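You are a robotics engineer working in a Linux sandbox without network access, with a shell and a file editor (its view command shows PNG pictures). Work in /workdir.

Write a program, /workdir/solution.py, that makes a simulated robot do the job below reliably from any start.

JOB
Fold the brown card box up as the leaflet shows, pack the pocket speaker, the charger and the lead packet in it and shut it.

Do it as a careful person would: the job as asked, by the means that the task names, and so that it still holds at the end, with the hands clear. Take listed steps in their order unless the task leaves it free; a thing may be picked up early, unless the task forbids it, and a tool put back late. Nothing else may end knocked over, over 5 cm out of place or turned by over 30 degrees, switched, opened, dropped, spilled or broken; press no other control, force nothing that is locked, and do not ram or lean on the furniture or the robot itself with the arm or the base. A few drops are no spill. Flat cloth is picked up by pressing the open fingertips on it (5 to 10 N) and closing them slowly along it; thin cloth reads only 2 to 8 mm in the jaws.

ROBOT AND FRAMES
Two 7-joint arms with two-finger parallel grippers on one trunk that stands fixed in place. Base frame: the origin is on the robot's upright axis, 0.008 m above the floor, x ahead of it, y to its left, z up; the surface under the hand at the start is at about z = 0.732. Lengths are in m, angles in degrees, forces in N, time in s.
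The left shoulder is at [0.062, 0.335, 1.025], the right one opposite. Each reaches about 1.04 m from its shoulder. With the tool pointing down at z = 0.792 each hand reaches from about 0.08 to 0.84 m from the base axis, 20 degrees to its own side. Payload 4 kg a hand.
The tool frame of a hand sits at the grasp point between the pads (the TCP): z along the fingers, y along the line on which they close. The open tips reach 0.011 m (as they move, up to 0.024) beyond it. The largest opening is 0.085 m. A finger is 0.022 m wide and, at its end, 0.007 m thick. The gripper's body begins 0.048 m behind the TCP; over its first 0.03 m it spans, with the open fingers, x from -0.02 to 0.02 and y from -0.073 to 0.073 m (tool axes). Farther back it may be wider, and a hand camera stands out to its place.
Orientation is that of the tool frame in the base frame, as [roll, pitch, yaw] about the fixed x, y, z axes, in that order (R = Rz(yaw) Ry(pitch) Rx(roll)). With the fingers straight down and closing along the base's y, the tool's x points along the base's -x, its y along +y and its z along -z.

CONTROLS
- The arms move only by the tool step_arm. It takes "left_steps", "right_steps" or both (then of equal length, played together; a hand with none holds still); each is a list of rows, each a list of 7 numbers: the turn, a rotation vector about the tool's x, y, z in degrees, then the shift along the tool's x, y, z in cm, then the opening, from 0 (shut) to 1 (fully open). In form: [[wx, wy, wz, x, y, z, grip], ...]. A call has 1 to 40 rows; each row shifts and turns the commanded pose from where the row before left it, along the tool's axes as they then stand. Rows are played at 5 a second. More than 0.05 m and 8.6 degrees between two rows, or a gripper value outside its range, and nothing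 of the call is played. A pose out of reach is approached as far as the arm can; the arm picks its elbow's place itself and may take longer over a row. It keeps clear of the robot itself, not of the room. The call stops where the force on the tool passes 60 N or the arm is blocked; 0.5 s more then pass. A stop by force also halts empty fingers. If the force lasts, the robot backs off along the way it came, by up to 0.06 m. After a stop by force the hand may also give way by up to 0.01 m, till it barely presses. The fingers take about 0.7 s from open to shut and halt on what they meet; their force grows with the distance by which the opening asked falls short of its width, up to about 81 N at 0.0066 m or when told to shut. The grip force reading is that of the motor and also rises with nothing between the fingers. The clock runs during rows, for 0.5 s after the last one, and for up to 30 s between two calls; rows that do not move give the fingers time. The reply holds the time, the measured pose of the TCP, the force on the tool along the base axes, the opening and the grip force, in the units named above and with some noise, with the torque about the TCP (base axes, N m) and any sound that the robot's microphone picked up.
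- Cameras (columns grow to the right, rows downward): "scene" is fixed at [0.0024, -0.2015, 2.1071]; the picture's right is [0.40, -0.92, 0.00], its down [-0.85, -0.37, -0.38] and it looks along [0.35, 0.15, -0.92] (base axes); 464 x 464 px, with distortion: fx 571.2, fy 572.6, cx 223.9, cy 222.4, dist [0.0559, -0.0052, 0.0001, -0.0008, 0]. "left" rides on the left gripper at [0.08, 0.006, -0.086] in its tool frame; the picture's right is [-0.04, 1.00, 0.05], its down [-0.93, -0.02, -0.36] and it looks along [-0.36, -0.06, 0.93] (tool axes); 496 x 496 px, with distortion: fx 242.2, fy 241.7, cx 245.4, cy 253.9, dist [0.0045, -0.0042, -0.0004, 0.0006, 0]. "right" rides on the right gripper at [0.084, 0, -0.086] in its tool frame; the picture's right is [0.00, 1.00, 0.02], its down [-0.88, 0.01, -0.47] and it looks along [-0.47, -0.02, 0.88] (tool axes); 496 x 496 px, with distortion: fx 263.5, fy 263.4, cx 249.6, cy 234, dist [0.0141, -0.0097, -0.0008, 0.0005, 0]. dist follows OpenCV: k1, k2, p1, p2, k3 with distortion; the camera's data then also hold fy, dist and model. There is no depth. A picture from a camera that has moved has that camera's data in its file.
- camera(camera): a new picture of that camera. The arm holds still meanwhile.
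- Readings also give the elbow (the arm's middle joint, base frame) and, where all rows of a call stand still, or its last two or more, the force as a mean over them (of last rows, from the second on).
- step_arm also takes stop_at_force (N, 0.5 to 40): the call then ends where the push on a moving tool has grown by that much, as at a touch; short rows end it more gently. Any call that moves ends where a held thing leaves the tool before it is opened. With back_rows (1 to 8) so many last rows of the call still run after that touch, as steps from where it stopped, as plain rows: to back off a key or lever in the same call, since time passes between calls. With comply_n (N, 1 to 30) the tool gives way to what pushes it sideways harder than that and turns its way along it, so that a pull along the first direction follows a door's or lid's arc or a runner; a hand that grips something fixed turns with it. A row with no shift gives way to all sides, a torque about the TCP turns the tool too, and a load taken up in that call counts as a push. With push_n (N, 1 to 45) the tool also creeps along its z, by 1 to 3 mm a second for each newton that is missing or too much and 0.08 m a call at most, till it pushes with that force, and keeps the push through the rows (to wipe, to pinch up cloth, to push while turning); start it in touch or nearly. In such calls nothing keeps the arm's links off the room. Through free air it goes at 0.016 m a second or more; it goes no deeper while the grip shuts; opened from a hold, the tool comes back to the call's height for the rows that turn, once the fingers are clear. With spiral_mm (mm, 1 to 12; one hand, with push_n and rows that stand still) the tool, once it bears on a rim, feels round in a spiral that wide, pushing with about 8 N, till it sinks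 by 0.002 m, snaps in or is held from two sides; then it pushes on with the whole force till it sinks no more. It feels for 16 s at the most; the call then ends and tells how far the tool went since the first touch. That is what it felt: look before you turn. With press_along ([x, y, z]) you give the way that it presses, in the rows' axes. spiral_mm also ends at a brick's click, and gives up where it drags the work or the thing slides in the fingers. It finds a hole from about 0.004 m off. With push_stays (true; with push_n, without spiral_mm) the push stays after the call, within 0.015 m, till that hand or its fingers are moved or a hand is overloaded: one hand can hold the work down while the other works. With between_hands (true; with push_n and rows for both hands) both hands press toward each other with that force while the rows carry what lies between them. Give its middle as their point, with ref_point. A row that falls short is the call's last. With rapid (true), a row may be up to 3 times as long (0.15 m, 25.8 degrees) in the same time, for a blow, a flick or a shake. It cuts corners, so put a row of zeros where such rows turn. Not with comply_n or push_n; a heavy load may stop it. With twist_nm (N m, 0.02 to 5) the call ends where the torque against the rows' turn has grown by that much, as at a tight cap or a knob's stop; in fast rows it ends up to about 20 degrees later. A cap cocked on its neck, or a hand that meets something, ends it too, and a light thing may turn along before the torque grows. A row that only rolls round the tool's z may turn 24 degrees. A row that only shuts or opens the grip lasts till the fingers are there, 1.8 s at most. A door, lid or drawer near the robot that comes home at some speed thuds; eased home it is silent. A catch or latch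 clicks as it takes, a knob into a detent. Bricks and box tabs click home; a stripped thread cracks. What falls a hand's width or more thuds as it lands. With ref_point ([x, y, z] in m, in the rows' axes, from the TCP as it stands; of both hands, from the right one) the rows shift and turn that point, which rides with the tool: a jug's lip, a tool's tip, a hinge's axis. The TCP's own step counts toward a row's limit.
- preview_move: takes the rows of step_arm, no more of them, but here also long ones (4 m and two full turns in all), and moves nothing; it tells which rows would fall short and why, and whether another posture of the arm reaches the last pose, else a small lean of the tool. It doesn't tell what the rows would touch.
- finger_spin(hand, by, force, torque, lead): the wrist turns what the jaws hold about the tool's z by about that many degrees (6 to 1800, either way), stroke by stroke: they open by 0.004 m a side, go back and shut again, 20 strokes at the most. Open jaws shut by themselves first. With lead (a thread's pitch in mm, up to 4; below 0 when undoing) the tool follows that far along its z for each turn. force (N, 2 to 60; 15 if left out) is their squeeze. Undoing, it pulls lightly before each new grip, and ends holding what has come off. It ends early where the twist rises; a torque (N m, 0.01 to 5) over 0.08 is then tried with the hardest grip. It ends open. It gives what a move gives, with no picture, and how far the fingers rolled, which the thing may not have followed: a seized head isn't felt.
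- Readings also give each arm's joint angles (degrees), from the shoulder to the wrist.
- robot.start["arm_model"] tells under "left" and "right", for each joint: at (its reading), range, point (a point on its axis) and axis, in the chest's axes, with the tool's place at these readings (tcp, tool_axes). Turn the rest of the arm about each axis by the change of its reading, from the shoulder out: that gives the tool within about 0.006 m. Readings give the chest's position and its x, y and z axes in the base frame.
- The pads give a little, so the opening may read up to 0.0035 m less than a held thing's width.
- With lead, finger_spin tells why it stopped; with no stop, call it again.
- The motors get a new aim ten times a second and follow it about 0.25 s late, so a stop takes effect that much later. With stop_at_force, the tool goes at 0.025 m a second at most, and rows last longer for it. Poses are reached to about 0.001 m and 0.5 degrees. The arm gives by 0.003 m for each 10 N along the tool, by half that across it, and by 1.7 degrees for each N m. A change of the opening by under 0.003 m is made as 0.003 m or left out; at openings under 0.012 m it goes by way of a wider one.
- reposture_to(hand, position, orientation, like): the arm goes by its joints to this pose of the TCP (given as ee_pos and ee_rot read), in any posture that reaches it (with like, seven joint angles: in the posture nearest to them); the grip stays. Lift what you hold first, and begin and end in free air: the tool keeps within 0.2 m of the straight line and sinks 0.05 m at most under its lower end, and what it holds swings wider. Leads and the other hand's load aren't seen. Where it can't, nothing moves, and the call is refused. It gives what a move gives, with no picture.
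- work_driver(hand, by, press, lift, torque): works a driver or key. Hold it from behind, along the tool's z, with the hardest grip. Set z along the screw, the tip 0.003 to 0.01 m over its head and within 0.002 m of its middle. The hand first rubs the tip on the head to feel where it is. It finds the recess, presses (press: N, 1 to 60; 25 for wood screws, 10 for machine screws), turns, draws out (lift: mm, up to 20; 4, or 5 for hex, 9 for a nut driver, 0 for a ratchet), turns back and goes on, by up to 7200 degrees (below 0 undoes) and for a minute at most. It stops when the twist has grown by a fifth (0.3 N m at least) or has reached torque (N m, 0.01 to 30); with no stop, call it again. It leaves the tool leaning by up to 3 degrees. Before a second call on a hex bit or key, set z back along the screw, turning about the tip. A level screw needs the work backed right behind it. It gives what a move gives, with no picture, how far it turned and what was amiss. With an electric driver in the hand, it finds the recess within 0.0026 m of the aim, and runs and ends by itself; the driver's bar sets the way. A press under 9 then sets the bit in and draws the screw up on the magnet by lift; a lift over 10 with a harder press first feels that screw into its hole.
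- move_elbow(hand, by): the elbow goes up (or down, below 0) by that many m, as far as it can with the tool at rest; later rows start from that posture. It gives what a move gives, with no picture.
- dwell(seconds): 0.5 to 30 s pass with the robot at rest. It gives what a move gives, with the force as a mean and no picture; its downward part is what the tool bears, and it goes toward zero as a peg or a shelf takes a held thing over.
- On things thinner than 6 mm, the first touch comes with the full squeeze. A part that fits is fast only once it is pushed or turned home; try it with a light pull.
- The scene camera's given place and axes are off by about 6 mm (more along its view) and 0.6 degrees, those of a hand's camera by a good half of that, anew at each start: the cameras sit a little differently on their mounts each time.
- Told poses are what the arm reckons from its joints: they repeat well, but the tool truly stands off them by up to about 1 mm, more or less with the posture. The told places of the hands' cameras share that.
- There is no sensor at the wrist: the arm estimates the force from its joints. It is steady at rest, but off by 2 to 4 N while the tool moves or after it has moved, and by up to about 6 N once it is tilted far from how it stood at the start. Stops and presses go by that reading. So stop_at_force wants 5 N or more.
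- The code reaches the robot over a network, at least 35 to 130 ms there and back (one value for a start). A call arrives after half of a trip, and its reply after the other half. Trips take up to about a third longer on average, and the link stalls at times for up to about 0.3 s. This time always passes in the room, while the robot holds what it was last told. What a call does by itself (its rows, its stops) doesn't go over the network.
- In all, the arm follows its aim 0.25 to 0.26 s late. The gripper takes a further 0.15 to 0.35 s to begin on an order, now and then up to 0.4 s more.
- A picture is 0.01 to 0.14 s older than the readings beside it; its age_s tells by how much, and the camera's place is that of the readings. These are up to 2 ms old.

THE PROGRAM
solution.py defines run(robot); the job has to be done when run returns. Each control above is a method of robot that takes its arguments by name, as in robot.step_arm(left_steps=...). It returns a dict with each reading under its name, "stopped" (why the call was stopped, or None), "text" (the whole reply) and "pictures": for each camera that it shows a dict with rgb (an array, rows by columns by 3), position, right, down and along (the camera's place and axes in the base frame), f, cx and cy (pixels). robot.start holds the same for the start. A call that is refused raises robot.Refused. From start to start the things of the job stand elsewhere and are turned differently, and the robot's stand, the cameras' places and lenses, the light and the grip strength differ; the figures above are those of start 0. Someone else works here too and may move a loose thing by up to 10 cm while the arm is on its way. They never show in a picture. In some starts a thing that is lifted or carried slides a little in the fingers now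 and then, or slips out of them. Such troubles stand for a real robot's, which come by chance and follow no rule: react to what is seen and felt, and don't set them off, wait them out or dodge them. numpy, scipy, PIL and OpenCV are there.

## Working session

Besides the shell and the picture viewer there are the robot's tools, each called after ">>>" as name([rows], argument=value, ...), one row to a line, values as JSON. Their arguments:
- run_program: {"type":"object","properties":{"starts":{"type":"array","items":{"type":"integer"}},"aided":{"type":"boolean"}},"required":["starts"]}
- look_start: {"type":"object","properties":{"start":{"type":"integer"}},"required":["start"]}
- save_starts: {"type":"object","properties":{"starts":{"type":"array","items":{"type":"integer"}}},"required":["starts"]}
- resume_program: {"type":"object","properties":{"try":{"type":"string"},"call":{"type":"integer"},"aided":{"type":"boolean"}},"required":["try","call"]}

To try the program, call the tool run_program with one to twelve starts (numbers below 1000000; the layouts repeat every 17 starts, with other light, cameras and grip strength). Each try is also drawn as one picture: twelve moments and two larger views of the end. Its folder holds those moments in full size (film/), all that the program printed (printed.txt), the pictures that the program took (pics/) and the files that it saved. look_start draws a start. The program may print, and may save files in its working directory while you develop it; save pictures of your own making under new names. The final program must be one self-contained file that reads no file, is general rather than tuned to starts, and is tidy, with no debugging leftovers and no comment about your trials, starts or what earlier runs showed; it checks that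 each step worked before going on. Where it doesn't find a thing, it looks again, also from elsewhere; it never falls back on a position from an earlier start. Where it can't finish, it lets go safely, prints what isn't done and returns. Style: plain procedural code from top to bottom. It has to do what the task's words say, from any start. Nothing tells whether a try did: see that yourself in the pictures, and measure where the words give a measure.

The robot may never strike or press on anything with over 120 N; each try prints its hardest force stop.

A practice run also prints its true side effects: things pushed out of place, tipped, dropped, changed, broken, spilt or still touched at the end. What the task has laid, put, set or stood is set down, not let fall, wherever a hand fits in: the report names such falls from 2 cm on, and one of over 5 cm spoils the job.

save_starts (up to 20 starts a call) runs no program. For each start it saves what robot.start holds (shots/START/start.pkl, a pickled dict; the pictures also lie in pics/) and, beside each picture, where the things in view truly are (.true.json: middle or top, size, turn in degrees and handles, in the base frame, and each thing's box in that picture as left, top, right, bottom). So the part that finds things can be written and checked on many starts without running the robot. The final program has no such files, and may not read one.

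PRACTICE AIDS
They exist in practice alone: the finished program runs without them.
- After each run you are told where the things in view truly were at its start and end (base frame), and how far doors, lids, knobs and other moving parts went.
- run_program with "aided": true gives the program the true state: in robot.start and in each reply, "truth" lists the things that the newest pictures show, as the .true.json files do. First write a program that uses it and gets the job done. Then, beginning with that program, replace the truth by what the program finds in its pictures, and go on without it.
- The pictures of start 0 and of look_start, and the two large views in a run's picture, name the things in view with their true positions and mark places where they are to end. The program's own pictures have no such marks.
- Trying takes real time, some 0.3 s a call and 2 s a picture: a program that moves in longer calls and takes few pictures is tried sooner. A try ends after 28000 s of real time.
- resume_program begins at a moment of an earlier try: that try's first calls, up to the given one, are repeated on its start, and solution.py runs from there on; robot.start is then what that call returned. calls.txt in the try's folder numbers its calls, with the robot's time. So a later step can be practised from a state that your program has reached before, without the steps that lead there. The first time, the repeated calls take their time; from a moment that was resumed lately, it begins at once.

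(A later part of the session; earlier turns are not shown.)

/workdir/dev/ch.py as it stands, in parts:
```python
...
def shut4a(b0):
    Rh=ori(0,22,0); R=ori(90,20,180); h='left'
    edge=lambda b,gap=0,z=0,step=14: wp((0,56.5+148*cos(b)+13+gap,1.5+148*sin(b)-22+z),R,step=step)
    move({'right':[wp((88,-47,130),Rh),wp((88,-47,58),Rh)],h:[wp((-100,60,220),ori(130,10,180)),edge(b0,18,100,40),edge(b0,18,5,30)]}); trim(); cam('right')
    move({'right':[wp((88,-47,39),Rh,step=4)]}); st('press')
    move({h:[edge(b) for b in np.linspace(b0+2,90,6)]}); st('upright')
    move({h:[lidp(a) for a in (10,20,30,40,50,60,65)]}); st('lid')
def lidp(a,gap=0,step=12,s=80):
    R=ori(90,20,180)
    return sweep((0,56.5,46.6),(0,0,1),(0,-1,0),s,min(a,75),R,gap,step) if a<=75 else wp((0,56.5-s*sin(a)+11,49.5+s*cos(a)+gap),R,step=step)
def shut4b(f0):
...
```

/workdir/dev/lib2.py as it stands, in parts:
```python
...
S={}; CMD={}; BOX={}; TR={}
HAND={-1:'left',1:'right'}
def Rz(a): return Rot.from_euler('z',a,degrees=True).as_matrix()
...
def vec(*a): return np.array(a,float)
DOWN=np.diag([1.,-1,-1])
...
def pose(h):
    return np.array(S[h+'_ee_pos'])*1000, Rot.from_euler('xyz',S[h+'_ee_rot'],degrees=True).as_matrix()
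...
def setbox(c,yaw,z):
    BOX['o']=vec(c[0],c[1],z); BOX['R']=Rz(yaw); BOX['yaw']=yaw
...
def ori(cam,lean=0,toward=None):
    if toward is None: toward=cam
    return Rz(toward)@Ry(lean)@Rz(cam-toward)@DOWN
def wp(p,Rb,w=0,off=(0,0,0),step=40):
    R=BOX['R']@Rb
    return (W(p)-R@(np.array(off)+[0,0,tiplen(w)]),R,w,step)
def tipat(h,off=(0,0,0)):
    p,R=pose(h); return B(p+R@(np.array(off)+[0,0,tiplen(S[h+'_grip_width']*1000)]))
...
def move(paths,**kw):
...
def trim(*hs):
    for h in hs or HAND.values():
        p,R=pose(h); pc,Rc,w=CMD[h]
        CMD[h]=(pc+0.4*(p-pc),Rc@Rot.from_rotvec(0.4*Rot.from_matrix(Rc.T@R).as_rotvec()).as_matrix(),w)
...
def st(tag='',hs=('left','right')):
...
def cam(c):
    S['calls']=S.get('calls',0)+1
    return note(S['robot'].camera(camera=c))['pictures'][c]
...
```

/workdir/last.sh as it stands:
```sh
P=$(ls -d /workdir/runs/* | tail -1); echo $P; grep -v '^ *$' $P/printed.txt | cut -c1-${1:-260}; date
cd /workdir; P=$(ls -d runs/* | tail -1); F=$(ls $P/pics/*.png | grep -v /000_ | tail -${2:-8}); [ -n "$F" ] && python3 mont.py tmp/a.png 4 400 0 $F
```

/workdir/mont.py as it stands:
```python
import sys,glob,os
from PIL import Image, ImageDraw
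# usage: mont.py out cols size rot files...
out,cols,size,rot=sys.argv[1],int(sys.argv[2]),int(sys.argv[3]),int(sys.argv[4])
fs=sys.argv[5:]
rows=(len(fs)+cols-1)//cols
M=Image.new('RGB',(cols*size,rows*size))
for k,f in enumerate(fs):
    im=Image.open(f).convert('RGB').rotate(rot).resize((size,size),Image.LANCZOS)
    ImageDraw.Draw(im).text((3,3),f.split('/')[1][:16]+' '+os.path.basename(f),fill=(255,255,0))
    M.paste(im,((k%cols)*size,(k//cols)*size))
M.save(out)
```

>>> resume_program(try="027_start1", call=123, aided=true)

```text
start 1: the program crashed; ended at 331 s after 38 calls; force stops 0; side effects: none; picture: runs/037_start1/film.png
truly, at the start (base frame, m): brown card box middle [0.501, -0.023, 0.75], turned -72.0 degrees; pocket speaker middle [0.687, 0.281, 0.759], turned -144.0 degrees; brown card box inside top [0.503, -0.022, 0.752], turned -72.0 degrees; charger middle [0.509, -0.279, 0.759], turned -149.0 degrees; lead packet middle [0.613, 0.22, 0.759], turned 75.0 degrees; brown card box right front ear middle [0.457, -0.152, 0.75], turned to -0.0 degrees (shut 90.0, open 0.0); brown card box right side middle [0.535, -0.127, 0.75], turned to 0.0 degrees (shut 90.0, open 0.0); brown card box right back ear middle [0.609, -0.102, 0.75], turned to 0.0 degrees (shut 90.0, open 0.0); brown card box front wall middle [0.426, -0.047, 0.75], turned to -0.0 degrees (shut 90.0, open 0.0); brown card box wall top middle [0.401, -0.055, 0.75], turned to -0.0 degrees (shut 90.0, open 0.0); brown card box inner wall middle [0.377, -0.063, 0.75], turned to -0.0 degrees (shut 90.0, open 0.0); brown card box back wall middle [0.576, 0.001, 0.75], turned to -0.0 degrees (shut 90.0, open 0.0); brown card box right lid wing middle [0.679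, -0.068, 0.75], turned to 0.0 degrees (shut 90.0, open 0.0); leaflet middle [0.766, -0.371, 0.882], turned -87.0 degrees; brown card box lid middle [0.647, 0.024, 0.75], turned to -0.0 degrees (shut 90.0, open 0.0); brown card box left back ear middle [0.542, 0.105, 0.75], turned to 0.0 degrees (shut 90.0, open 0.0)
truly, at the end (base frame, m): brown card box middle [0.472, 0.014, 0.75], turned -87.0 degrees; pocket speaker middle [0.477, 0.058, 0.762], turned -85.0 degrees; brown card box inside top [0.473, 0.014, 0.752], turned -87.0 degrees; charger middle [0.477, -0.035, 0.762], turned 94.0 degrees; lead packet middle [0.48, 0.009, 0.762], turned 93.0 degrees; brown card box left side middle [0.467, 0.1, 0.773], turned to 90.6 degrees (shut 90.0, open 0.0); brown card box right side middle [0.476, -0.073, 0.773], turned to 88.8 degrees (shut 90.0, open 0.0); brown card box left back ear middle [0.522, 0.077, 0.773], turned to 90.3 degrees (shut 90.0, open 0.0); brown card box right back ear middle [0.528, -0.045, 0.773], turned to 90.4 degrees (shut 90.0, open 0.0); brown card box left lid wing middle [0.604, 0.102, 0.811], turned to 92.5 degrees (shut 90.0, open 0.0); brown card box right lid wing middle [0.613, -0.061, 0.811], turned to 89.1 degrees (shut 90.0, open 0.0); brown card box wall top middle [0.418, 0.011, 0.796], turned to 79.7 degrees (shut 90.0, open 0.0); brown card box inner wall middle [0.422, 0.011, 0.774], turned to 99.3 degrees (shut 90.0, open 0.0); brown card box front wall middle [0.415, 0.011, 0.773], turned to 89.5 degrees (shut 90.0, open 0.0); brown card box back wall middle [0.548, 0.018, 0.761], turned to 27.5 degrees (shut 90.0, open 0.0); brown card box lid middle [0.614, 0.021, 0.795], turned to 0.4 degrees (shut 90.0, open 0.0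)
truly, parts that move: brown card box right front ear turns from 90 (shut) to 0 (open) degrees: -0 at the start, -0 to 89.8 on the way, 89.6 at the end; brown card box right side turns from 90 (shut) to 0 (open) degrees: 0 at the start, 0 to 88.8 on the way, 88.8 at the end; brown card box right back ear turns from 90 (shut) to 0 (open) degrees: 0 at the start, 0 to 90.5 on the way, 90.4 at the end; brown card box front wall turns from 90 (shut) to 0 (open) degrees: -0 at the start, -0 to 90.4 on the way, 89.5 at the end; brown card box wall top turns from 90 (shut) to 0 (open) degrees: -0 at the start, -0 to 81.3 on the way, 79.7 at the end; brown card box inner wall turns from 90 (shut) to 0 (open) degrees: -0 at the start, -0 to 100.9 on the way, 99.3 at the end; brown card box back wall turns from 90 (shut) to 0 (open) degrees: -0 at the start, -0 to 86.2 on the way, 27.5 at the end; brown card box right lid wing turns from 90 (shut) to 0 (open) degrees: 0 at the start, 0 to 89.1 on the way, 89.1 at the end
100.4] e[-0.2 0.6 -0.4] F[0.5 -2.5 -1.1] w35.8/0 R[35.5 101.2 180.6] e[-0.5 0.1 -0.3] F[-1.1 2.5 -0.7] w30.1/0 | RS89 LS91 RFE90 RBE90 LBE90 FW90 WT80 IW99 BW28 RW89 LW92 FL68 box[-2.3 -4.9 1.3] -87.0 t0
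pocket speaker [51. 51. 20.]
 18  295.6 grip       L[-254.8 228.7 7.1] e[-0.5 0.0 0.5] F[-2.0 -2.1 -2.1] w50.6/22 | RS89 LS91 RFE90 RBE90 LBE90 WT80 IW99 RW89 LW92 FL68 box[0.0 0.0 1.3] -87.0 t0
 19  300.8 set        L[-43.3 7.5 10.3] e[0.4 0.4 0.8] F[1.0 -2.9 -0.4] w50.6/23 | RS89 LS91 RFE90 RBE90 LBE90 FW90 WT80 IW99 BW28 LW92 box[0.0 0.0 1.3] -87.0 t0
 21  303.9 left       L[-169.6 -1.2 149.7] e[-0.4 1.1 0.2] F[-0.5 -1.8 -0.4] w54.7/0 | RS89 LS91 RFE90 RBE90 LBE90 FW90 WT80 IW99 BW28 RW89 LW92 box[0.0 0.0 1.3] -87.0 t0
lead packet [36. 64. 19.]
 26  308.2 grip       L[-198.1 151.1 6.8] e[-0.2 0.4 1.0] F[-2.3 -2.2 -1.4] w59.5/22 | RS89 LS91 RFE90 RBE90 LBE90 WT80 BW28 RW89 LW92 FL68 box[0.0 0.0 1.3] -87.0 t0
 27  312.8 set        L[7.6 9.5 10.5] e[0.4 0.5 0.8] F[-0.1 -1.1 0.8] w59.5/22 | RS89 LS91 RFE90 RBE90 LBE90 FW90 WT80 IW99 BW28 RW89 box[0.0 0.0 1.3] -87.0 t0
 29  316.1 left       L[-169.0 0.2 149.4] e[-1.0 -0.2 0.8] F[-1.1 -0.8 -0.7] w68.5/0 | RS89 LS91 RFE90 RBE90 LBE90 FW90 WT80 IW99 BW28 RW89 LW92 box[0.0 0.0 1.3] -87.0 t0
charger [34. 45. 21.]
 34  322.6 grip       R[294.6 21.8 6.9] e[-0.1 -0.2 0.8] F[-2.6 -0.1 1.8] w45.4/30 | RS89 LS91 RBE90 LBE90 FW90 WT80 IW99 BW28 RW89 LW92 box[0.0 0.0 1.3] -87.0 t0
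 35  328.4 set        R[49.4 4.4 11.5] e[0.5 -1.3 -0.3] F[0.1 -0.8 2.0] w45.4/31 | RS89 LS91 RBE90 LBE90 FW90 WT80 IW99 BW28 RW89 LW92 box[0.0 0.0 1.3] -87.0 t0
 37  330.9 left       R[169.6 0.5 150.0] e[0.3 -0.4 0.0] F[-1.2 -0.7 1.9] w49.3/0 | RS89 LS91 RBE90 LBE90 FW90 WT80 IW99 BW28 RW89 LW92 box[0.0 0.0 1.3] -87.0 t0
 38  330.9 packed     L[-169.2 0.4 149.4] e[-0.8 -0.4 0.8] F[0.6 -1.5 -0.5] w68.5/0 R[169.6 0.5 150.0] e[0.3 -0.4 0.0] F[-1.2 -0.7 1.9] w49.3/0 | RS89 LS91 RBE90 LBE90 FW90 WT80 IW99 BW28 RW89 LW92 box[0.0 0.0 1.3] -87.0 t0
Traceback (most recent call last):
  File "solution.py", line 107, in run
    try: main()
         ~~~~^^
  File "solution.py", line 376, in main
    cam('scene'); truebox(); st('packed'); f0=TR['lid flap']['now']
                                              ~~^^^^^^^^^^^^
KeyError: 'lid flap'
```

```bash
cd /workdir; bash last.sh 260 8
```

```text
/workdir/runs/037_start1
  1  262.8 hold       L[-40.4 -55.0 18.8] e[0.5 0.0 -1.1] F[0.1 -3.4 0.6] w9.3/78 R[34.4 57.2 127.5] e[0.4 -0.7 -0.6] F[-3.2 2.4 2.0] w2.9/72 | RS89 LS91 RFE90 RBE90 LBE90 FW90 WT81 IW100 BW86 LID4 RW89 LW92 box[-1.1 -1.9 2.3] -87.0 t0
  3  266.0 flap grip  L[-40.3 -55.0 18.6] e[0.3 0.1 -0.9] F[-0.4 -4.3 7.1] w9.3/77 R[35.2 57.1 159.9] e[-0.2 -0.6 -0.3] F[-1.9 1.8 3.0] w2.9/72 | RS89 LS91 RFE90 RBE90 LBE90 FW90 WT81 IW100 BW84 LID6 RW89 LW92 FL-1 box[-1.1 -1.9 2.3] -87.0 t1
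  4  271.2 flap       L[-40.1 -54.3 18.5] e[0.2 -0.7 -0.7] F[-1.7 0.2 -0.3] w9.3/78 R[33.8 196.1 36.4] e[1.1 0.3 -1.3] F[0.7 -1.3 1.1] w2.9/72 | RS89 LS91 RFE90 RBE90 LBE90 FW90 WT81 IW100 BW11 RW89 LW92 FL117 box[-1.1 -0.9 1.3] -87.0 t0
  6  276.8 held       L[-40.0 -54.5 18.4] e[0.2 -0.4 -0.7] F[-0.1 -0.5 1.8] w9.3/78 R[34.1 195.8 35.7] e[0.8 0.6 -0.6] F[-4.2 -1.1 -0.7] w2.9/72 | LS91 RFE90 LFE90 RBE90 LBE90 FW90 WT80 IW100 BW11 RW89 LW92 FL117 box[-1.1 -0.9 1.3] -87.0 t0
  7  280.4 raise      L[-40.4 -55.0 18.5] e[0.5 0.1 -0.8] F[-3.2 -1.6 2.5] w9.3/77 R[35.5 113.2 143.6] e[-0.6 -0.4 -0.2] F[1.8 0.9 -0.4] w2.9/72 | RS89 LS91 RFE90 LFE90 LBE90 FW90 WT80 IW100 BW61 LID4 RW89 LW92 FL65 box[-1.1 -1.9 2.3] -87.0 t1
 10  286.3 free       L[-40.0 -54.9 18.5] e[0.1 -0.1 -0.8] F[1.2 -0.4 2.0] w9.3/78 R[35.5 101.1 180.6] e[-0.5 0.2 -0.3] F[-1.4 2.4 -1.0] w30.1/0 | RS89 LS91 RFE90 LFE90 RBE90 LBE90 FW90 WT80 IW101 BW28 LID1 RW89 FL68 box[-1.1 -1.9 2.3] -87.0 t0
 12  287.7 free       L[-39.8 -55.6 100.4] e[-0.2 0.6 -0.4] F[0.5 -2.5 -1.1] w35.8/0 R[35.5 101.2 180.6] e[-0.5 0.1 -0.3] F[-1.1 2.5 -0.7] w30.1/0 | RS89 LS91 RFE90 RBE90 LBE90 FW90 WT80 IW99 BW28 RW89 LW92 FL68 box[-2.3 -4.9 1.3] -87.0 t0
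pocket speaker [51. 51. 20.]
 18  295.6 grip       L[-254.8 228.7 7.1] e[-0.5 0.0 0.5] F[-2.0 -2.1 -2.1] w50.6/22 | RS89 LS91 RFE90 RBE90 LBE90 WT80 IW99 RW89 LW92 FL68 box[0.0 0.0 1.3] -87.0 t0
 19  300.8 set        L[-43.3 7.5 10.3] e[0.4 0.4 0.8] F[1.0 -2.9 -0.4] w50.6/23 | RS89 LS91 RFE90 RBE90 LBE90 FW90 WT80 IW99 BW28 LW92 box[0.0 0.0 1.3] -87.0 t0
 21  303.9 left       L[-169.6 -1.2 149.7] e[-0.4 1.1 0.2] F[-0.5 -1.8 -0.4] w54.7/0 | RS89 LS91 RFE90 RBE90 LBE90 FW90 WT80 IW99 BW28 RW89 LW92 box[0.0 0.0 1.3] -87.0 t0
lead packet [36. 64. 19.]
 26  308.2 grip       L[-198.1 151.1 6.8] e[-0.2 0.4 1.0] F[-2.3 -2.2 -1.4] w59.5/22 | RS89 LS91 RFE90 RBE90 LBE90 WT80 BW28 RW89 LW92 FL68 box[0.0 0.0 1.3] -87.0 t0
 27  312.8 set        L[7.6 9.5 10.5] e[0.4 0.5 0.8] F[-0.1 -1.1 0.8] w59.5/22 | RS89 LS91 RFE90 RBE90 LBE90 FW90 WT80 IW99 BW28 RW89 box[0.0 0.0 1.3] -87.0 t0
 29  316.1 left       L[-169.0 0.2 149.4] e[-1.0 -0.2 0.8] F[-1.1 -0.8 -0.7] w68.5/0 | RS89 LS91 RFE90 RBE90 LBE90 FW90 WT80 IW99 BW28 RW89 LW92 box[0.0 0.0 1.3] -87.0 t0
charger [34. 45. 21.]
 34  322.6 grip       R[294.6 21.8 6.9] e[-0.1 -0.2 0.8] F[-2.6 -0.1 1.8] w45.4/30 | RS89 LS91 RBE90 LBE90 FW90 WT80 IW99 BW28 RW89 LW92 box[0.0 0.0 1.3] -87.0 t0
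 35  328.4 set        R[49.4 4.4 11.5] e[0.5 -1.3 -0.3] F[0.1 -0.8 2.0] w45.4/31 | RS89 LS91 RBE90 LBE90 FW90 WT80 IW99 BW28 RW89 LW92 box[0.0 0.0 1.3] -87.0 t0
 37  330.9 left       R[169.6 0.5 150.0] e[0.3 -0.4 0.0] F[-1.2 -0.7 1.9] w49.3/0 | RS89 LS91 RBE90 LBE90 FW90 WT80 IW99 BW28 RW89 LW92 box[0.0 0.0 1.3] -87.0 t0
 38  330.9 packed     L[-169.2 0.4 149.4] e[-0.8 -0.4 0.8] F[0.6 -1.5 -0.5] w68.5/0 R[169.6 0.5 150.0] e[0.3 -0.4 0.0] F[-1.2 -0.7 1.9] w49.3/0 | RS89 LS91 RBE90 LBE90 FW90 WT80 IW99 BW28 RW89 LW92 box[0.0 0.0 1.3] -87.0 t0
Traceback (most recent call last):
  File "solution.py", line 107, in run
    try: main()
         ~~~~^^
  File "solution.py", line 376, in main
    cam('scene'); truebox(); st('packed'); f0=TR['lid flap']['now']
                                              ~~^^^^^^^^^^^^
KeyError: 'lid flap'
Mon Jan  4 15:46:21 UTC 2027
```

View /workdir/tmp/a.png

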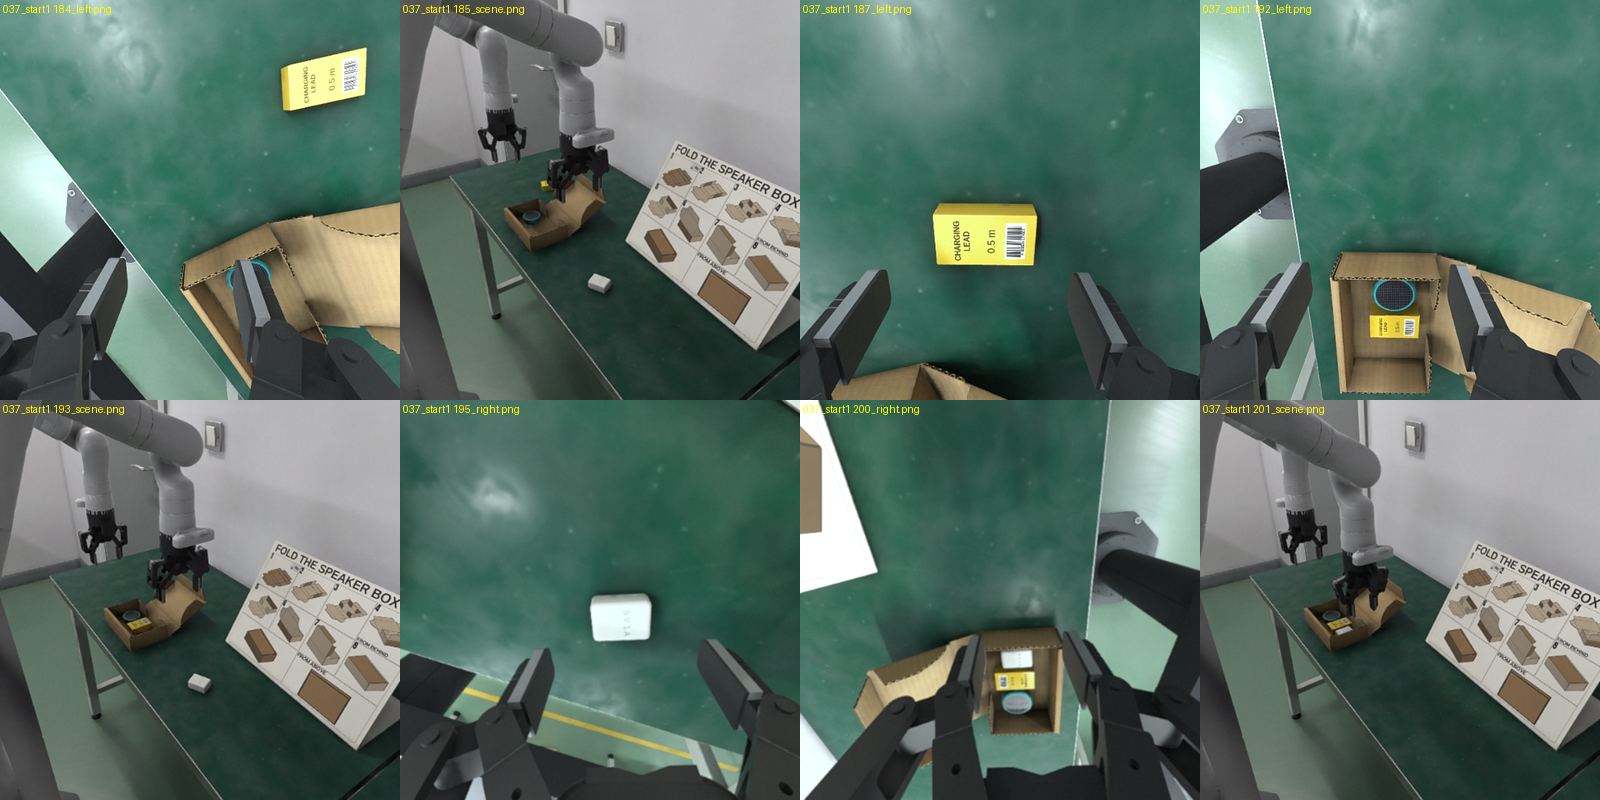

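```bash
cd /workdir; sed -i 's/move({h:\[edge(b) for b in np.linspace(b0+2,90,6)\]}); st(.upright.)/move({h:[edge(b,-5*(b<55)) for b in np.linspace(b0,90,9)]}); st("upright")/' dev/ch.py
cat dev/lib2.py dev/ch.py > solution.py; cat >> solution.py <<'E'
def main():
    setbox((472,14),-87,748.7)
    shut4a(28); shut4b(68)
E
```

```text
(no output)
```

>>> resume_program(try="037_start1", call=161, aided=true)

```text
start 1: the program ran to its end; ended at 399 s after 38 calls; force stops 0; side effects: none; picture: runs/038_start1/film.png
truly, at the start (base frame, m): brown card box middle [0.501, -0.023, 0.75], turned -72.0 degrees; pocket speaker middle [0.687, 0.281, 0.759], turned -144.0 degrees; brown card box inside top [0.503, -0.022, 0.752], turned -72.0 degrees; charger middle [0.509, -0.279, 0.759], turned -149.0 degrees; lead packet middle [0.613, 0.22, 0.759], turned 75.0 degrees; brown card box right front ear middle [0.457, -0.152, 0.75], turned to -0.0 degrees (shut 90.0, open 0.0); brown card box right side middle [0.535, -0.127, 0.75], turned to 0.0 degrees (shut 90.0, open 0.0); brown card box right back ear middle [0.609, -0.102, 0.75], turned to 0.0 degrees (shut 90.0, open 0.0); brown card box front wall middle [0.426, -0.047, 0.75], turned to -0.0 degrees (shut 90.0, open 0.0); brown card box wall top middle [0.401, -0.055, 0.75], turned to -0.0 degrees (shut 90.0, open 0.0); brown card box inner wall middle [0.377, -0.063, 0.75], turned to -0.0 degrees (shut 90.0, open 0.0); brown card box back wall middle [0.576, 0.001, 0.75], turned to -0.0 degrees (shut 90.0, open 0.0); brown card box right lid wing middle [0.679, -0.068, 0.75], turned to 0.0 degrees (shut 90.0, open 0.0); leaflet middle [0.766, -0.371, 0.882], turned -87.0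 degrees; brown card box lid middle [0.647, 0.024, 0.75], turned to -0.0 degrees (shut 90.0, open 0.0); brown card box left back ear middle [0.542, 0.105, 0.75], turned to 0.0 degrees (shut 90.0, open 0.0)
truly, at the end (base frame, m): brown card box middle [0.47, 0.012, 0.75], turned -86.0 degrees; brown card box inside top [0.472, 0.012, 0.752], turned -86.0 degrees; charger middle [0.476, -0.037, 0.762], turned 95.0 degrees; brown card box lid middle [0.477, 0.012, 0.792], turned to 96.2 degrees (shut 90.0, open 0.0); brown card box wall top middle [0.417, 0.008, 0.796], turned to 80.1 degrees (shut 90.0, open 0.0); brown card box inner wall middle [0.42, 0.008, 0.774], turned to 98.9 degrees (shut 90.0, open 0.0); brown card box lid flap middle [0.425, 0.009, 0.771], turned to 83.3 degrees (shut 90.0, open 0.0); brown card box front wall middle [0.413, 0.008, 0.773], turned to 89.4 degrees (shut 90.0, open 0.0); brown card box left lid wing middle [0.47, 0.094, 0.776], turned to 91.8 degrees (shut 90.0, open 0.0); brown card box back wall middle [0.527, 0.016, 0.773], turned to 87.4 degrees (shut 90.0, open 0.0); brown card box left side middle [0.464, 0.098, 0.773], turned to 90.6 degrees (shut 90.0, open 0.0); brown card box left back ear middle [0.519, 0.076, 0.773], turned to 89.4 degrees (shut 90.0, open 0.0); brown card box right lid wing middle [0.481, -0.07, 0.776], turned to 88.5 degrees (shut 90.0, open 0.0); brown card box right back ear middle [0.528, -0.045, 0.773], turned to 89.5 degrees (shut 90.0, open 0.0); brown card box right side middle [0.476, -0.074, 0.773], turned to 89.9 degrees (shut 90.0, open 0.0); leaflet middle [0.766, -0.371, 0.882], turned -87.0 degrees
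truly, parts that move: brown card box right front ear turns from 90 (shut) to 0 (open) degrees: -0 at the start, -0 to 89.8 on the way, 89.6 at the end; brown card box right side turns from 90 (shut) to 0 (open) degrees: 0 at the start, 0 to 89.9 on the way, 89.9 at the end; brown card box right back ear turns from 90 (shut) to 0 (open) degrees: 0 at the start, 0 to 90.5 on the way, 89.5 at the end; brown card box front wall turns from 90 (shut) to 0 (open) degrees: -0 at the start, -0 to 90.4 on the way, 89.4 at the end; brown card box wall top turns from 90 (shut) to 0 (open) degrees: -0 at the start, -0 to 81.3 on the way, 80.1 at the end; brown card box inner wall turns from 90 (shut) to 0 (open) degrees: -0 at the start, -0 to 100.9 on the way, 98.9 at the end; brown card box back wall turns from 90 (shut) to 0 (open) degrees: -0 at the start, -0 to 90.6 on the way, 87.4 at the end; brown card box right lid wing turns from 90 (shut) to 0 (open) degrees: 0 at the start, 0 to 89.1 on the way, 88.5 at the end
```

```bash
cd /workdir; bash last.sh 260 8
```

```text
/workdir/runs/038_start1
  3  337.1 press      L[-1.3 218.3 54.0] e[1.1 -0.2 -0.1] F[0.2 -2.3 0.5] w0.0/56 R[88.0 -46.8 46.5] e[-0.1 -0.2 -7.5] F[-0.1 -3.5 19.0] w0.0/68 | RS89 RBE90 LBE90 FW89 WT80 IW99 BW28 RW89 LW92 FL68 box[0.9 -1.1 1.3] -88.0 t0
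  4  341.3 upright    L[-0.9 69.0 127.9] e[0.9 0.5 -0.4] F[0.5 -1.1 0.1] w0.0/56 R[88.0 -46.8 46.5] e[-0.1 -0.2 -7.5] F[0.2 -3.5 19.3] w0.0/68 | RS89 RBE90 LBE90 FW89 WT80 IW99 BW85 LID8 RW89 LW92 FL68 box[-0.1 -1.0 1.3] -87.0 t0
  5  344.5 lid        L[3.4 -4.7 83.3] e[0.8 0.5 -0.1] F[-0.1 -1.3 2.6] w0.0/56 R[88.0 -46.7 46.5] e[-0.1 -0.3 -7.5] F[-0.1 -3.3 19.0] w0.0/68 | RS89 RBE90 LBE90 FW89 WT80 IW99 BW91 LID64 RW89 LW92 FL68 box[-0.1 -1.0 1.3] -87.0 t0
  7  348.2 over       L[3.2 -4.3 83.8] e[0.9 0.1 -0.6] F[-0.0 -2.3 2.7] w0.0/56 R[19.8 -77.7 85.8] e[0.2 1.1 -0.2] F[0.3 -1.2 1.8] w0.0/62 | LS91 RFE90 LBE90 FW89 WT80 IW99 BW91 LID64 RW89 LW92 FL68 box[-0.1 -2.0 1.3] -87.0 t0
  8  350.3 taken      L[3.3 -2.5 83.3] e[0.9 0.3 -0.1] F[-0.1 -2.5 1.7] w0.0/56 R[20.6 -61.7 69.7] e[-0.0 0.6 -0.8] F[0.8 -2.0 3.2] w0.0/62 | RS89 RFE90 LBE90 FW89 WT80 IW99 BW90 LID66 RW89 LW92 FL82 box[0.0 0.0 1.3] -87.0 t0
  9  353.0 stop       L[14.2 69.9 30.2] e[0.8 -0.8 -0.2] F[1.0 1.4 0.5] w0.0/68 R[20.8 -62.1 69.7] e[-0.2 1.0 -0.8] F[1.4 -2.2 3.3] w0.0/62 | RS89 RFE90 RBE90 LBE90 FW89 WT80 IW99 BW90 LID65 RW89 FL83 box[0.0 0.0 1.3] -87.0 t0
 11  353.9 flap       L[14.4 69.3 30.2] e[0.5 -0.3 -0.2] F[1.4 1.6 0.5] w0.0/68 R[21.8 -55.4 66.1] e[-0.5 0.2 -0.9] F[-2.0 -3.7 3.6] w0.0/63 | RS89 RBE90 LBE90 FW89 WT80 IW99 BW90 LID64 RW89 LW92 FL100 box[1.0 -0.1 1.3] -87.0 t0
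 13  354.7 flap       L[14.5 69.3 30.2] e[0.4 -0.3 -0.2] F[1.8 1.7 0.7] w0.0/68 R[22.3 -52.1 62.4] e[-0.1 1.3 -0.9] F[-1.9 -4.1 4.5] w0.0/62 | RS89 RBE90 LBE90 FW89 WT80 IW99 BW90 LID66 RW89 LW92 FL109 box[1.0 -0.1 1.3] -87.0 t0
 15  355.5 flap       L[14.6 69.5 30.2] e[0.4 -0.5 -0.2] F[1.9 2.0 0.5] w0.0/68 R[23.6 -51.1 56.8] e[-0.7 0.7 -1.0] F[-2.2 -4.1 4.6] w0.0/67 | RS89 RBE90 LBE90 FW89 WT80 IW99 BW90 LID70 RW89 LW92 FL112 box[2.0 -0.1 1.3] -86.0 t0
 17  356.5 flap       L[14.6 69.5 30.2] e[0.4 -0.5 -0.2] F[1.8 2.1 0.6] w0.0/68 R[23.6 -51.6 50.7] e[-0.4 -0.1 -3.7] F[-1.1 -4.3 9.7] w0.0/67 | RS89 RBE90 LBE90 FW90 WT80 IW99 BW90 LID74 RW89 LW92 FL112 box[2.0 -0.1 1.3] -86.0 t0
 19  360.1 top        L[4.0 -10.2 72.6] e[0.4 -0.2 -2.0] F[0.9 -3.3 5.0] w0.0/56 R[23.7 -51.3 50.5] e[-0.4 -0.4 -3.5] F[-1.7 -3.4 8.9] w0.0/63 | RS89 LS91 LBE89 FW90 WT80 IW99 BW86 LID78 RW89 LW92 FL105 box[2.0 -0.1 1.3] -86.0 t0
 20  362.5 off        L[3.9 -9.9 71.2] e[0.5 -0.5 -0.6] F[1.5 -2.7 4.2] w0.0/56 R[103.4 -71.6 87.8] e[-0.2 -0.1 -0.8] F[0.1 -1.9 0.2] w0.0/61 | LS91 RBE89 LBE89 FW89 WT80 IW99 BW86 LID79 RW89 LW92 FL93 box[2.0 -0.1 1.3] -86.0 t0
 21  363.5 lid        L[-0.2 -11.3 64.8] e[0.2 -0.0 -1.4] F[1.2 -1.6 3.4] w0.0/56 R[103.2 -71.7 86.9] e[0.0 -0.0 0.1] F[0.0 -1.2 0.6] w0.0/62 | LS91 RBE89 LBE89 FW89 WT80 IW99 BW86 LID83 RW89 LW92 FL92 box[2.0 -0.1 1.3] -86.0 t0
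 22  364.4 lid        L[-1.1 -12.2 57.2] e[1.1 -0.1 -0.7] F[1.3 -2.0 5.0] w0.0/56 R[103.2 -71.6 86.9] e[0.0 -0.1 0.1] F[0.1 -1.3 0.5] w0.0/62 | LS91 RBE89 LBE89 FW89 WT80 IW99 BW87 LID88 RW89 LW92 FL90 box[2.0 -0.1 1.3] -86.0 t0
 23  365.4 lid        L[-0.7 -12.7 50.5] e[0.6 0.2 -1.0] F[-1.5 -3.3 2.2] w0.0/55 R[103.2 -71.6 86.9] e[0.0 -0.1 0.1] F[0.0 -1.3 0.5] w0.0/63 | LS91 RBE89 LBE89 FW89 WT80 IW99 BW87 LID92 RW89 LW92 FL87 box[2.0 -0.1 1.3] -86.0 t0
 24  366.4 lid        L[-0.9 -12.4 45.5] e[0.8 0.0 -1.6] F[-1.6 -3.5 5.3] w0.0/56 R[103.2 -71.7 86.9] e[0.0 -0.0 0.1] F[0.1 -1.2 0.6] w0.0/62 | LS91 RBE90 LBE89 FW89 WT80 IW99 BW87 LID96 RW88 LW92 FL83 box[2.0 -0.1 1.3] -86.0 t0
 25  372.9 home       L[-0.8 -12.3 45.5] e[0.7 0.0 -1.6] F[-0.9 -2.7 5.1] w0.0/56 R[103.2 -71.7 86.9] e[0.0 -0.0 0.1] F[0.1 -1.3 0.7] w0.0/62 | LS91 RBE90 LBE89 FW89 WT80 IW99 BW87 LID96 RW88 LW92 FL83 box[2.0 -0.1 1.3] -86.0 t0
 28  375.3 lift       L[-0.7 -12.7 49.5] e[0.6 0.5 -0.6] F[-0.9 -1.3 -0.7] w0.0/56 | LS91 RBE90 LBE89 FW89 WT80 IW99 BW87 LID96 RW88 LW92 FL83 box[2.0 -0.1 1.3] -86.0 t0
 30  377.6 lift       L[-0.7 -12.1 54.6] e[0.6 -0.1 -0.7] F[-1.6 -3.2 -0.6] w0.0/56 | LS91 RBE90 LBE89 FW89 WT80 IW99 BW87 LID96 RW88 LW92 FL83 box[2.0 -0.1 1.3] -86.0 t0
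 32  379.9 lift       L[-0.9 -12.6 59.3] e[0.8 0.3 -0.4] F[0.4 -0.5 -2.5] w0.0/56 | LS91 RBE90 LBE89 FW89 WT80 IW99 BW87 LID96 RW88 LW92 FL83 box[2.0 -0.1 1.3] -86.0 t0
 34  382.2 lift       L[-0.7 -11.9 64.2] e[0.6 -0.3 -0.3] F[-1.4 -2.5 -1.8] w0.0/56 | LS91 RBE90 LBE89 FW89 WT80 IW99 BW87 LID96 RW88 LW92 FL83 box[2.0 -0.1 1.3] -86.0 t0
 35  387.8 later      | LS91 RBE90 LBE89 FW89 WT80 IW99 BW87 LID96 RW88 LW92 FL83 box[2.0 -0.1 1.3] -86.0 t0
 36  393.3 later      | LS91 RBE90 LBE89 FW89 WT80 IW99 BW87 LID96 RW88 LW92 FL83 box[2.0 -0.1 1.3] -86.0 t0
 37  398.9 later      | LS91 RBE90 LBE89 FW89 WT80 IW99 BW87 LID96 RW88 LW92 FL83 box[2.0 -0.1 1.3] -86.0 t0
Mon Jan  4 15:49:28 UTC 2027
```

View /workdir/tmp/a.png

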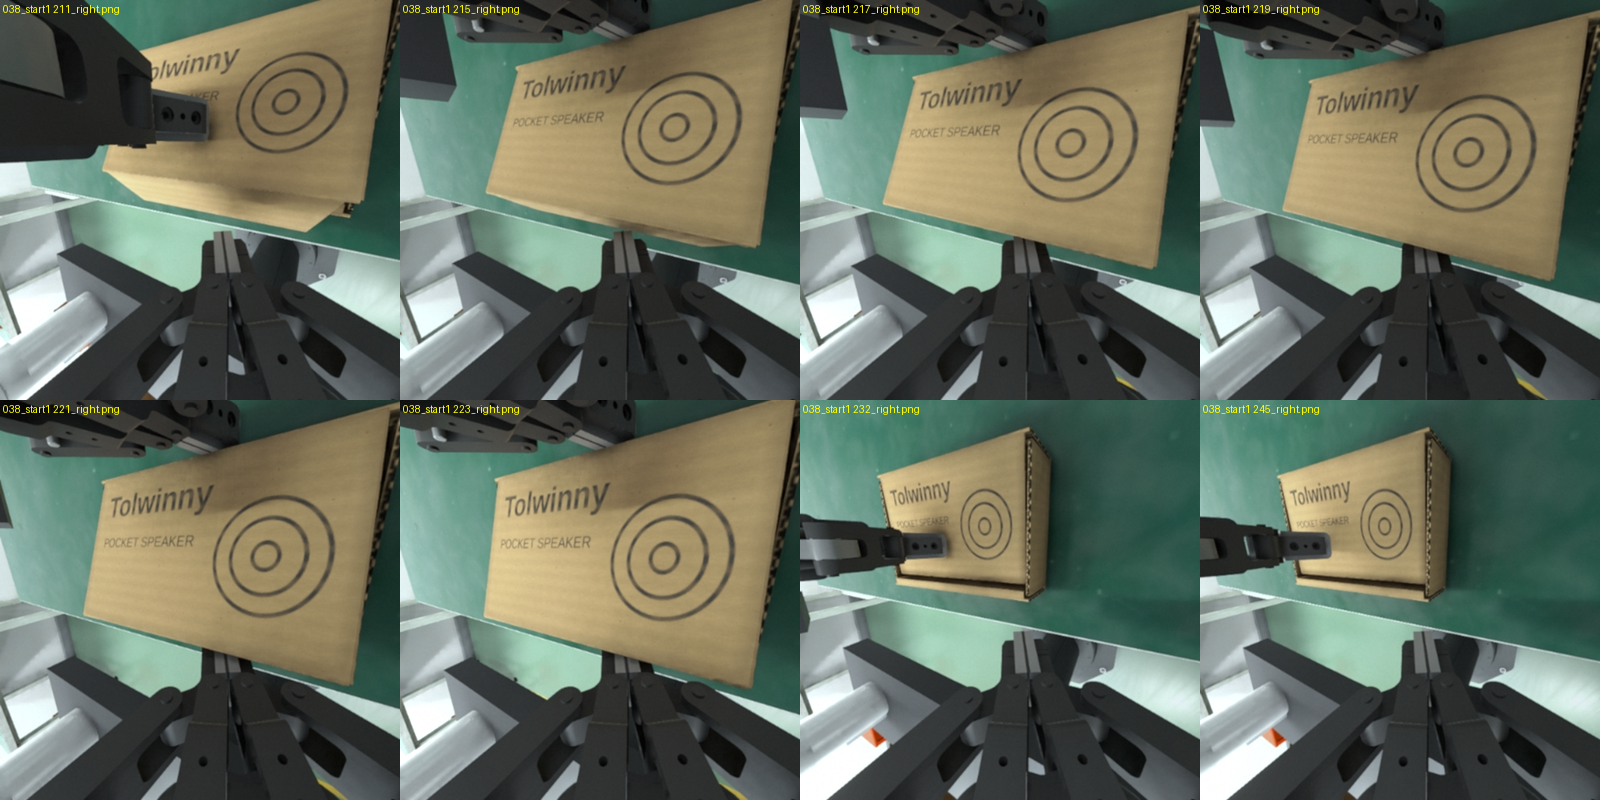

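View /workdir/tmp/lay0.png

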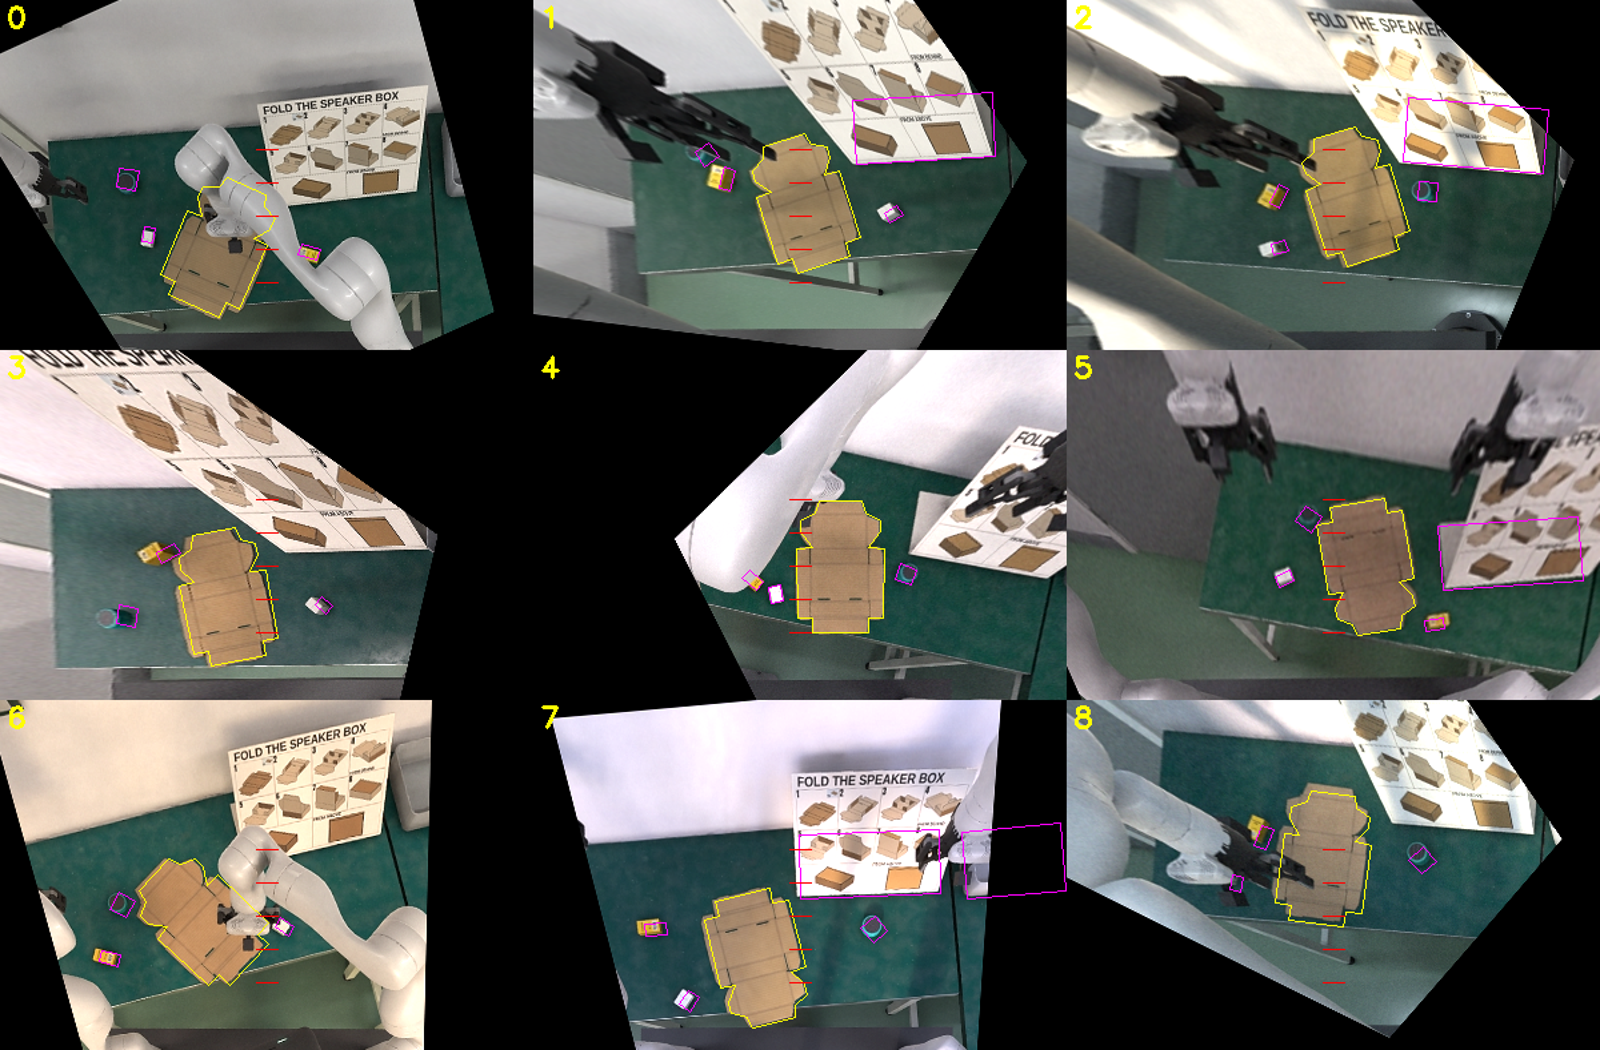

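View /workdir/tmp/lay1.png

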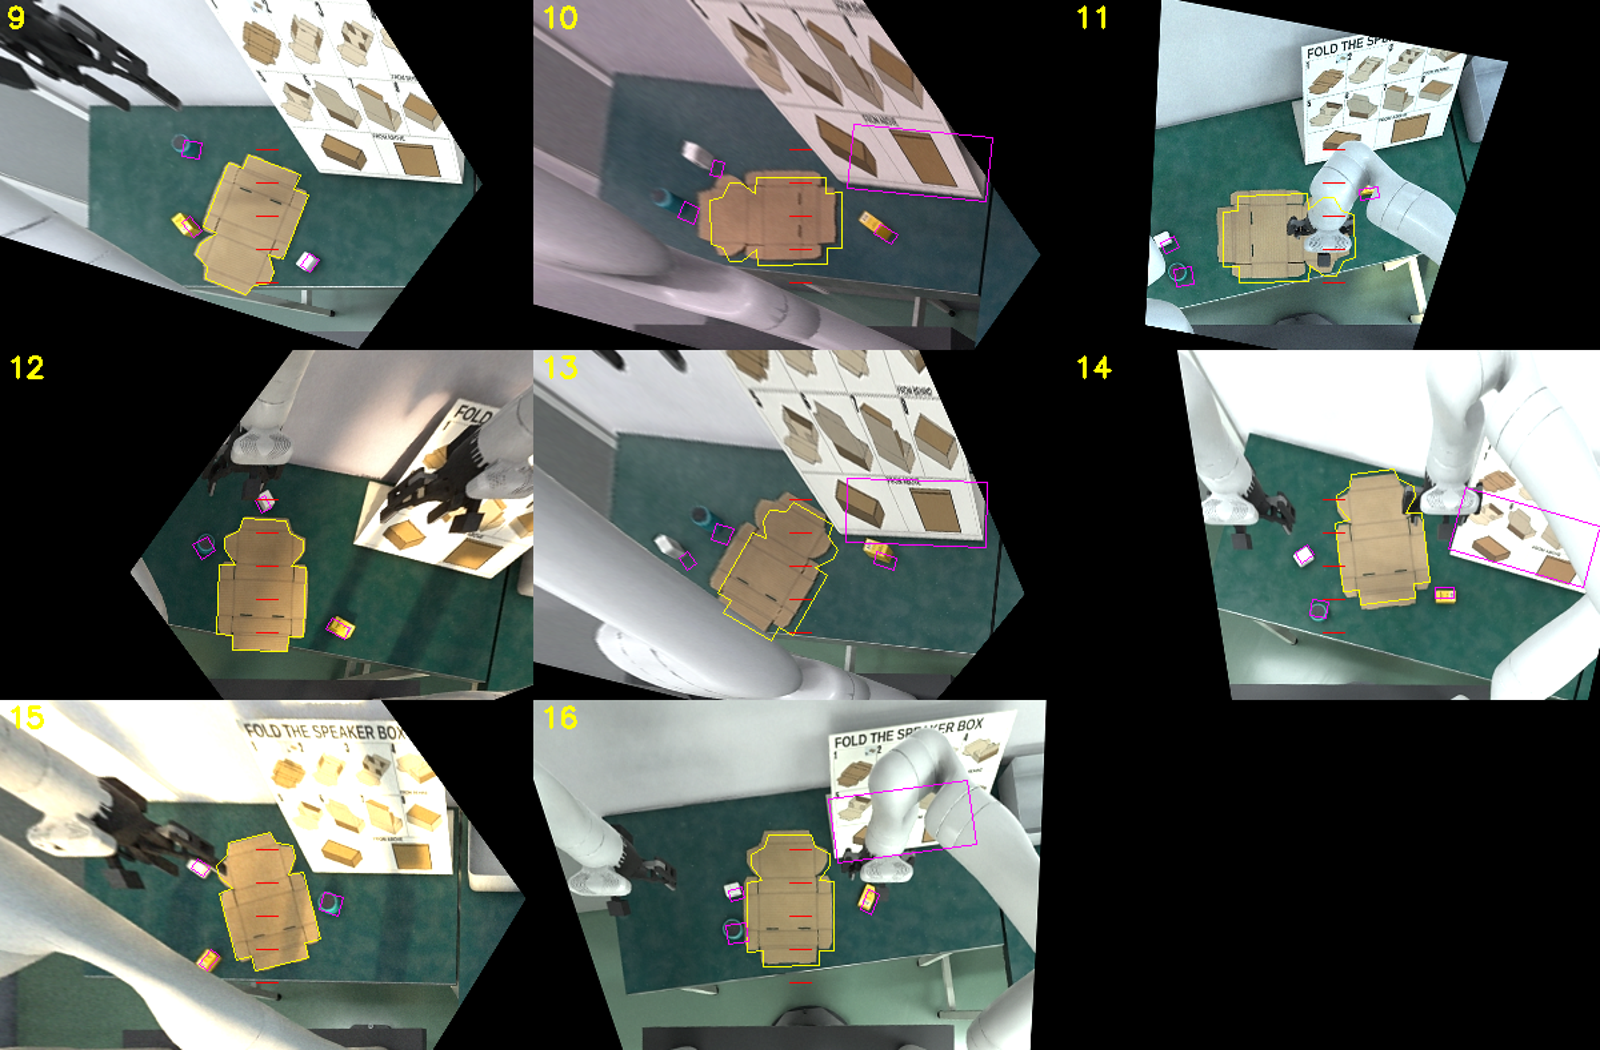

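```bash
cd /workdir; cat dev/lib2.py dev/ch.py > solution.py; cat >> solution.py <<'E'
import pickle
def main():
    D={'start':dict(S['robot'].start),'pics':[],'truth':dict(TR)}
    def snap(tag):
        for h in HAND.values():
            p=cam(h); D['pics'].append(dict(p,tag=tag,hand=h,tool=pose(h),other=pose('left' if h=='right' else 'right'))); D['truth'].update(TR)
    setbox((0,0),0,740)
    print(S['left_joint angles'],S['right_joint angles'],pose('left')[0],pose('right')[0],S['left_ee_rot'],S['right_ee_rot'])
    paths={}
    for s,h in HAND.items():
        sign=np.sign(S[h+'_joint angles'][6])*s
        q=wp((540,-s*170,320),ori(0,15,180),85)
        paths[h]=[((CMD[h][0]+q[0])/2,Rz(90*sign)@DOWN,85,40),q]
    move(paths); trim(); snap('V1')
    print(S['left_joint angles'],S['right_joint angles'])
    move({h:[wp((430,-s*250,320),ori(s*90,15,s*90),85)] for s,h in HAND.items()}); trim(); snap('V3')
    print(S['left_joint angles'],S['right_joint angles'])
    b=D['truth']['brown card box']; c=np.array(b['centre'])*1000+Rz(b['yaw'])@vec(0,44,0); z=b['foot_top_z'][1]*1000-740
    at=lambda d,w,step=40:{h:[wp((c[0],c[1]-s*75,z+d),ori(-s*90),w,step=step)] for s,h in HAND.items()}
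    move({h:[wp((450,-s*200,300),ori(-s*60),85)] for s,h in HAND.items()})
    move(at(150,85)); trim(); snap('V2')
    move(at(20,0)); move(at(-6,0,5)); st('press'); D['z']=[tipat(h)[2]+740-3 for h in HAND.values()]; print(D['z'],b)
    move(at(60,85)); trim(); snap('V4')
    D['end']=dict(TR)
    pickle.dump(D,open('survey.pkl','wb'))
E
```

```text
(no output)
```

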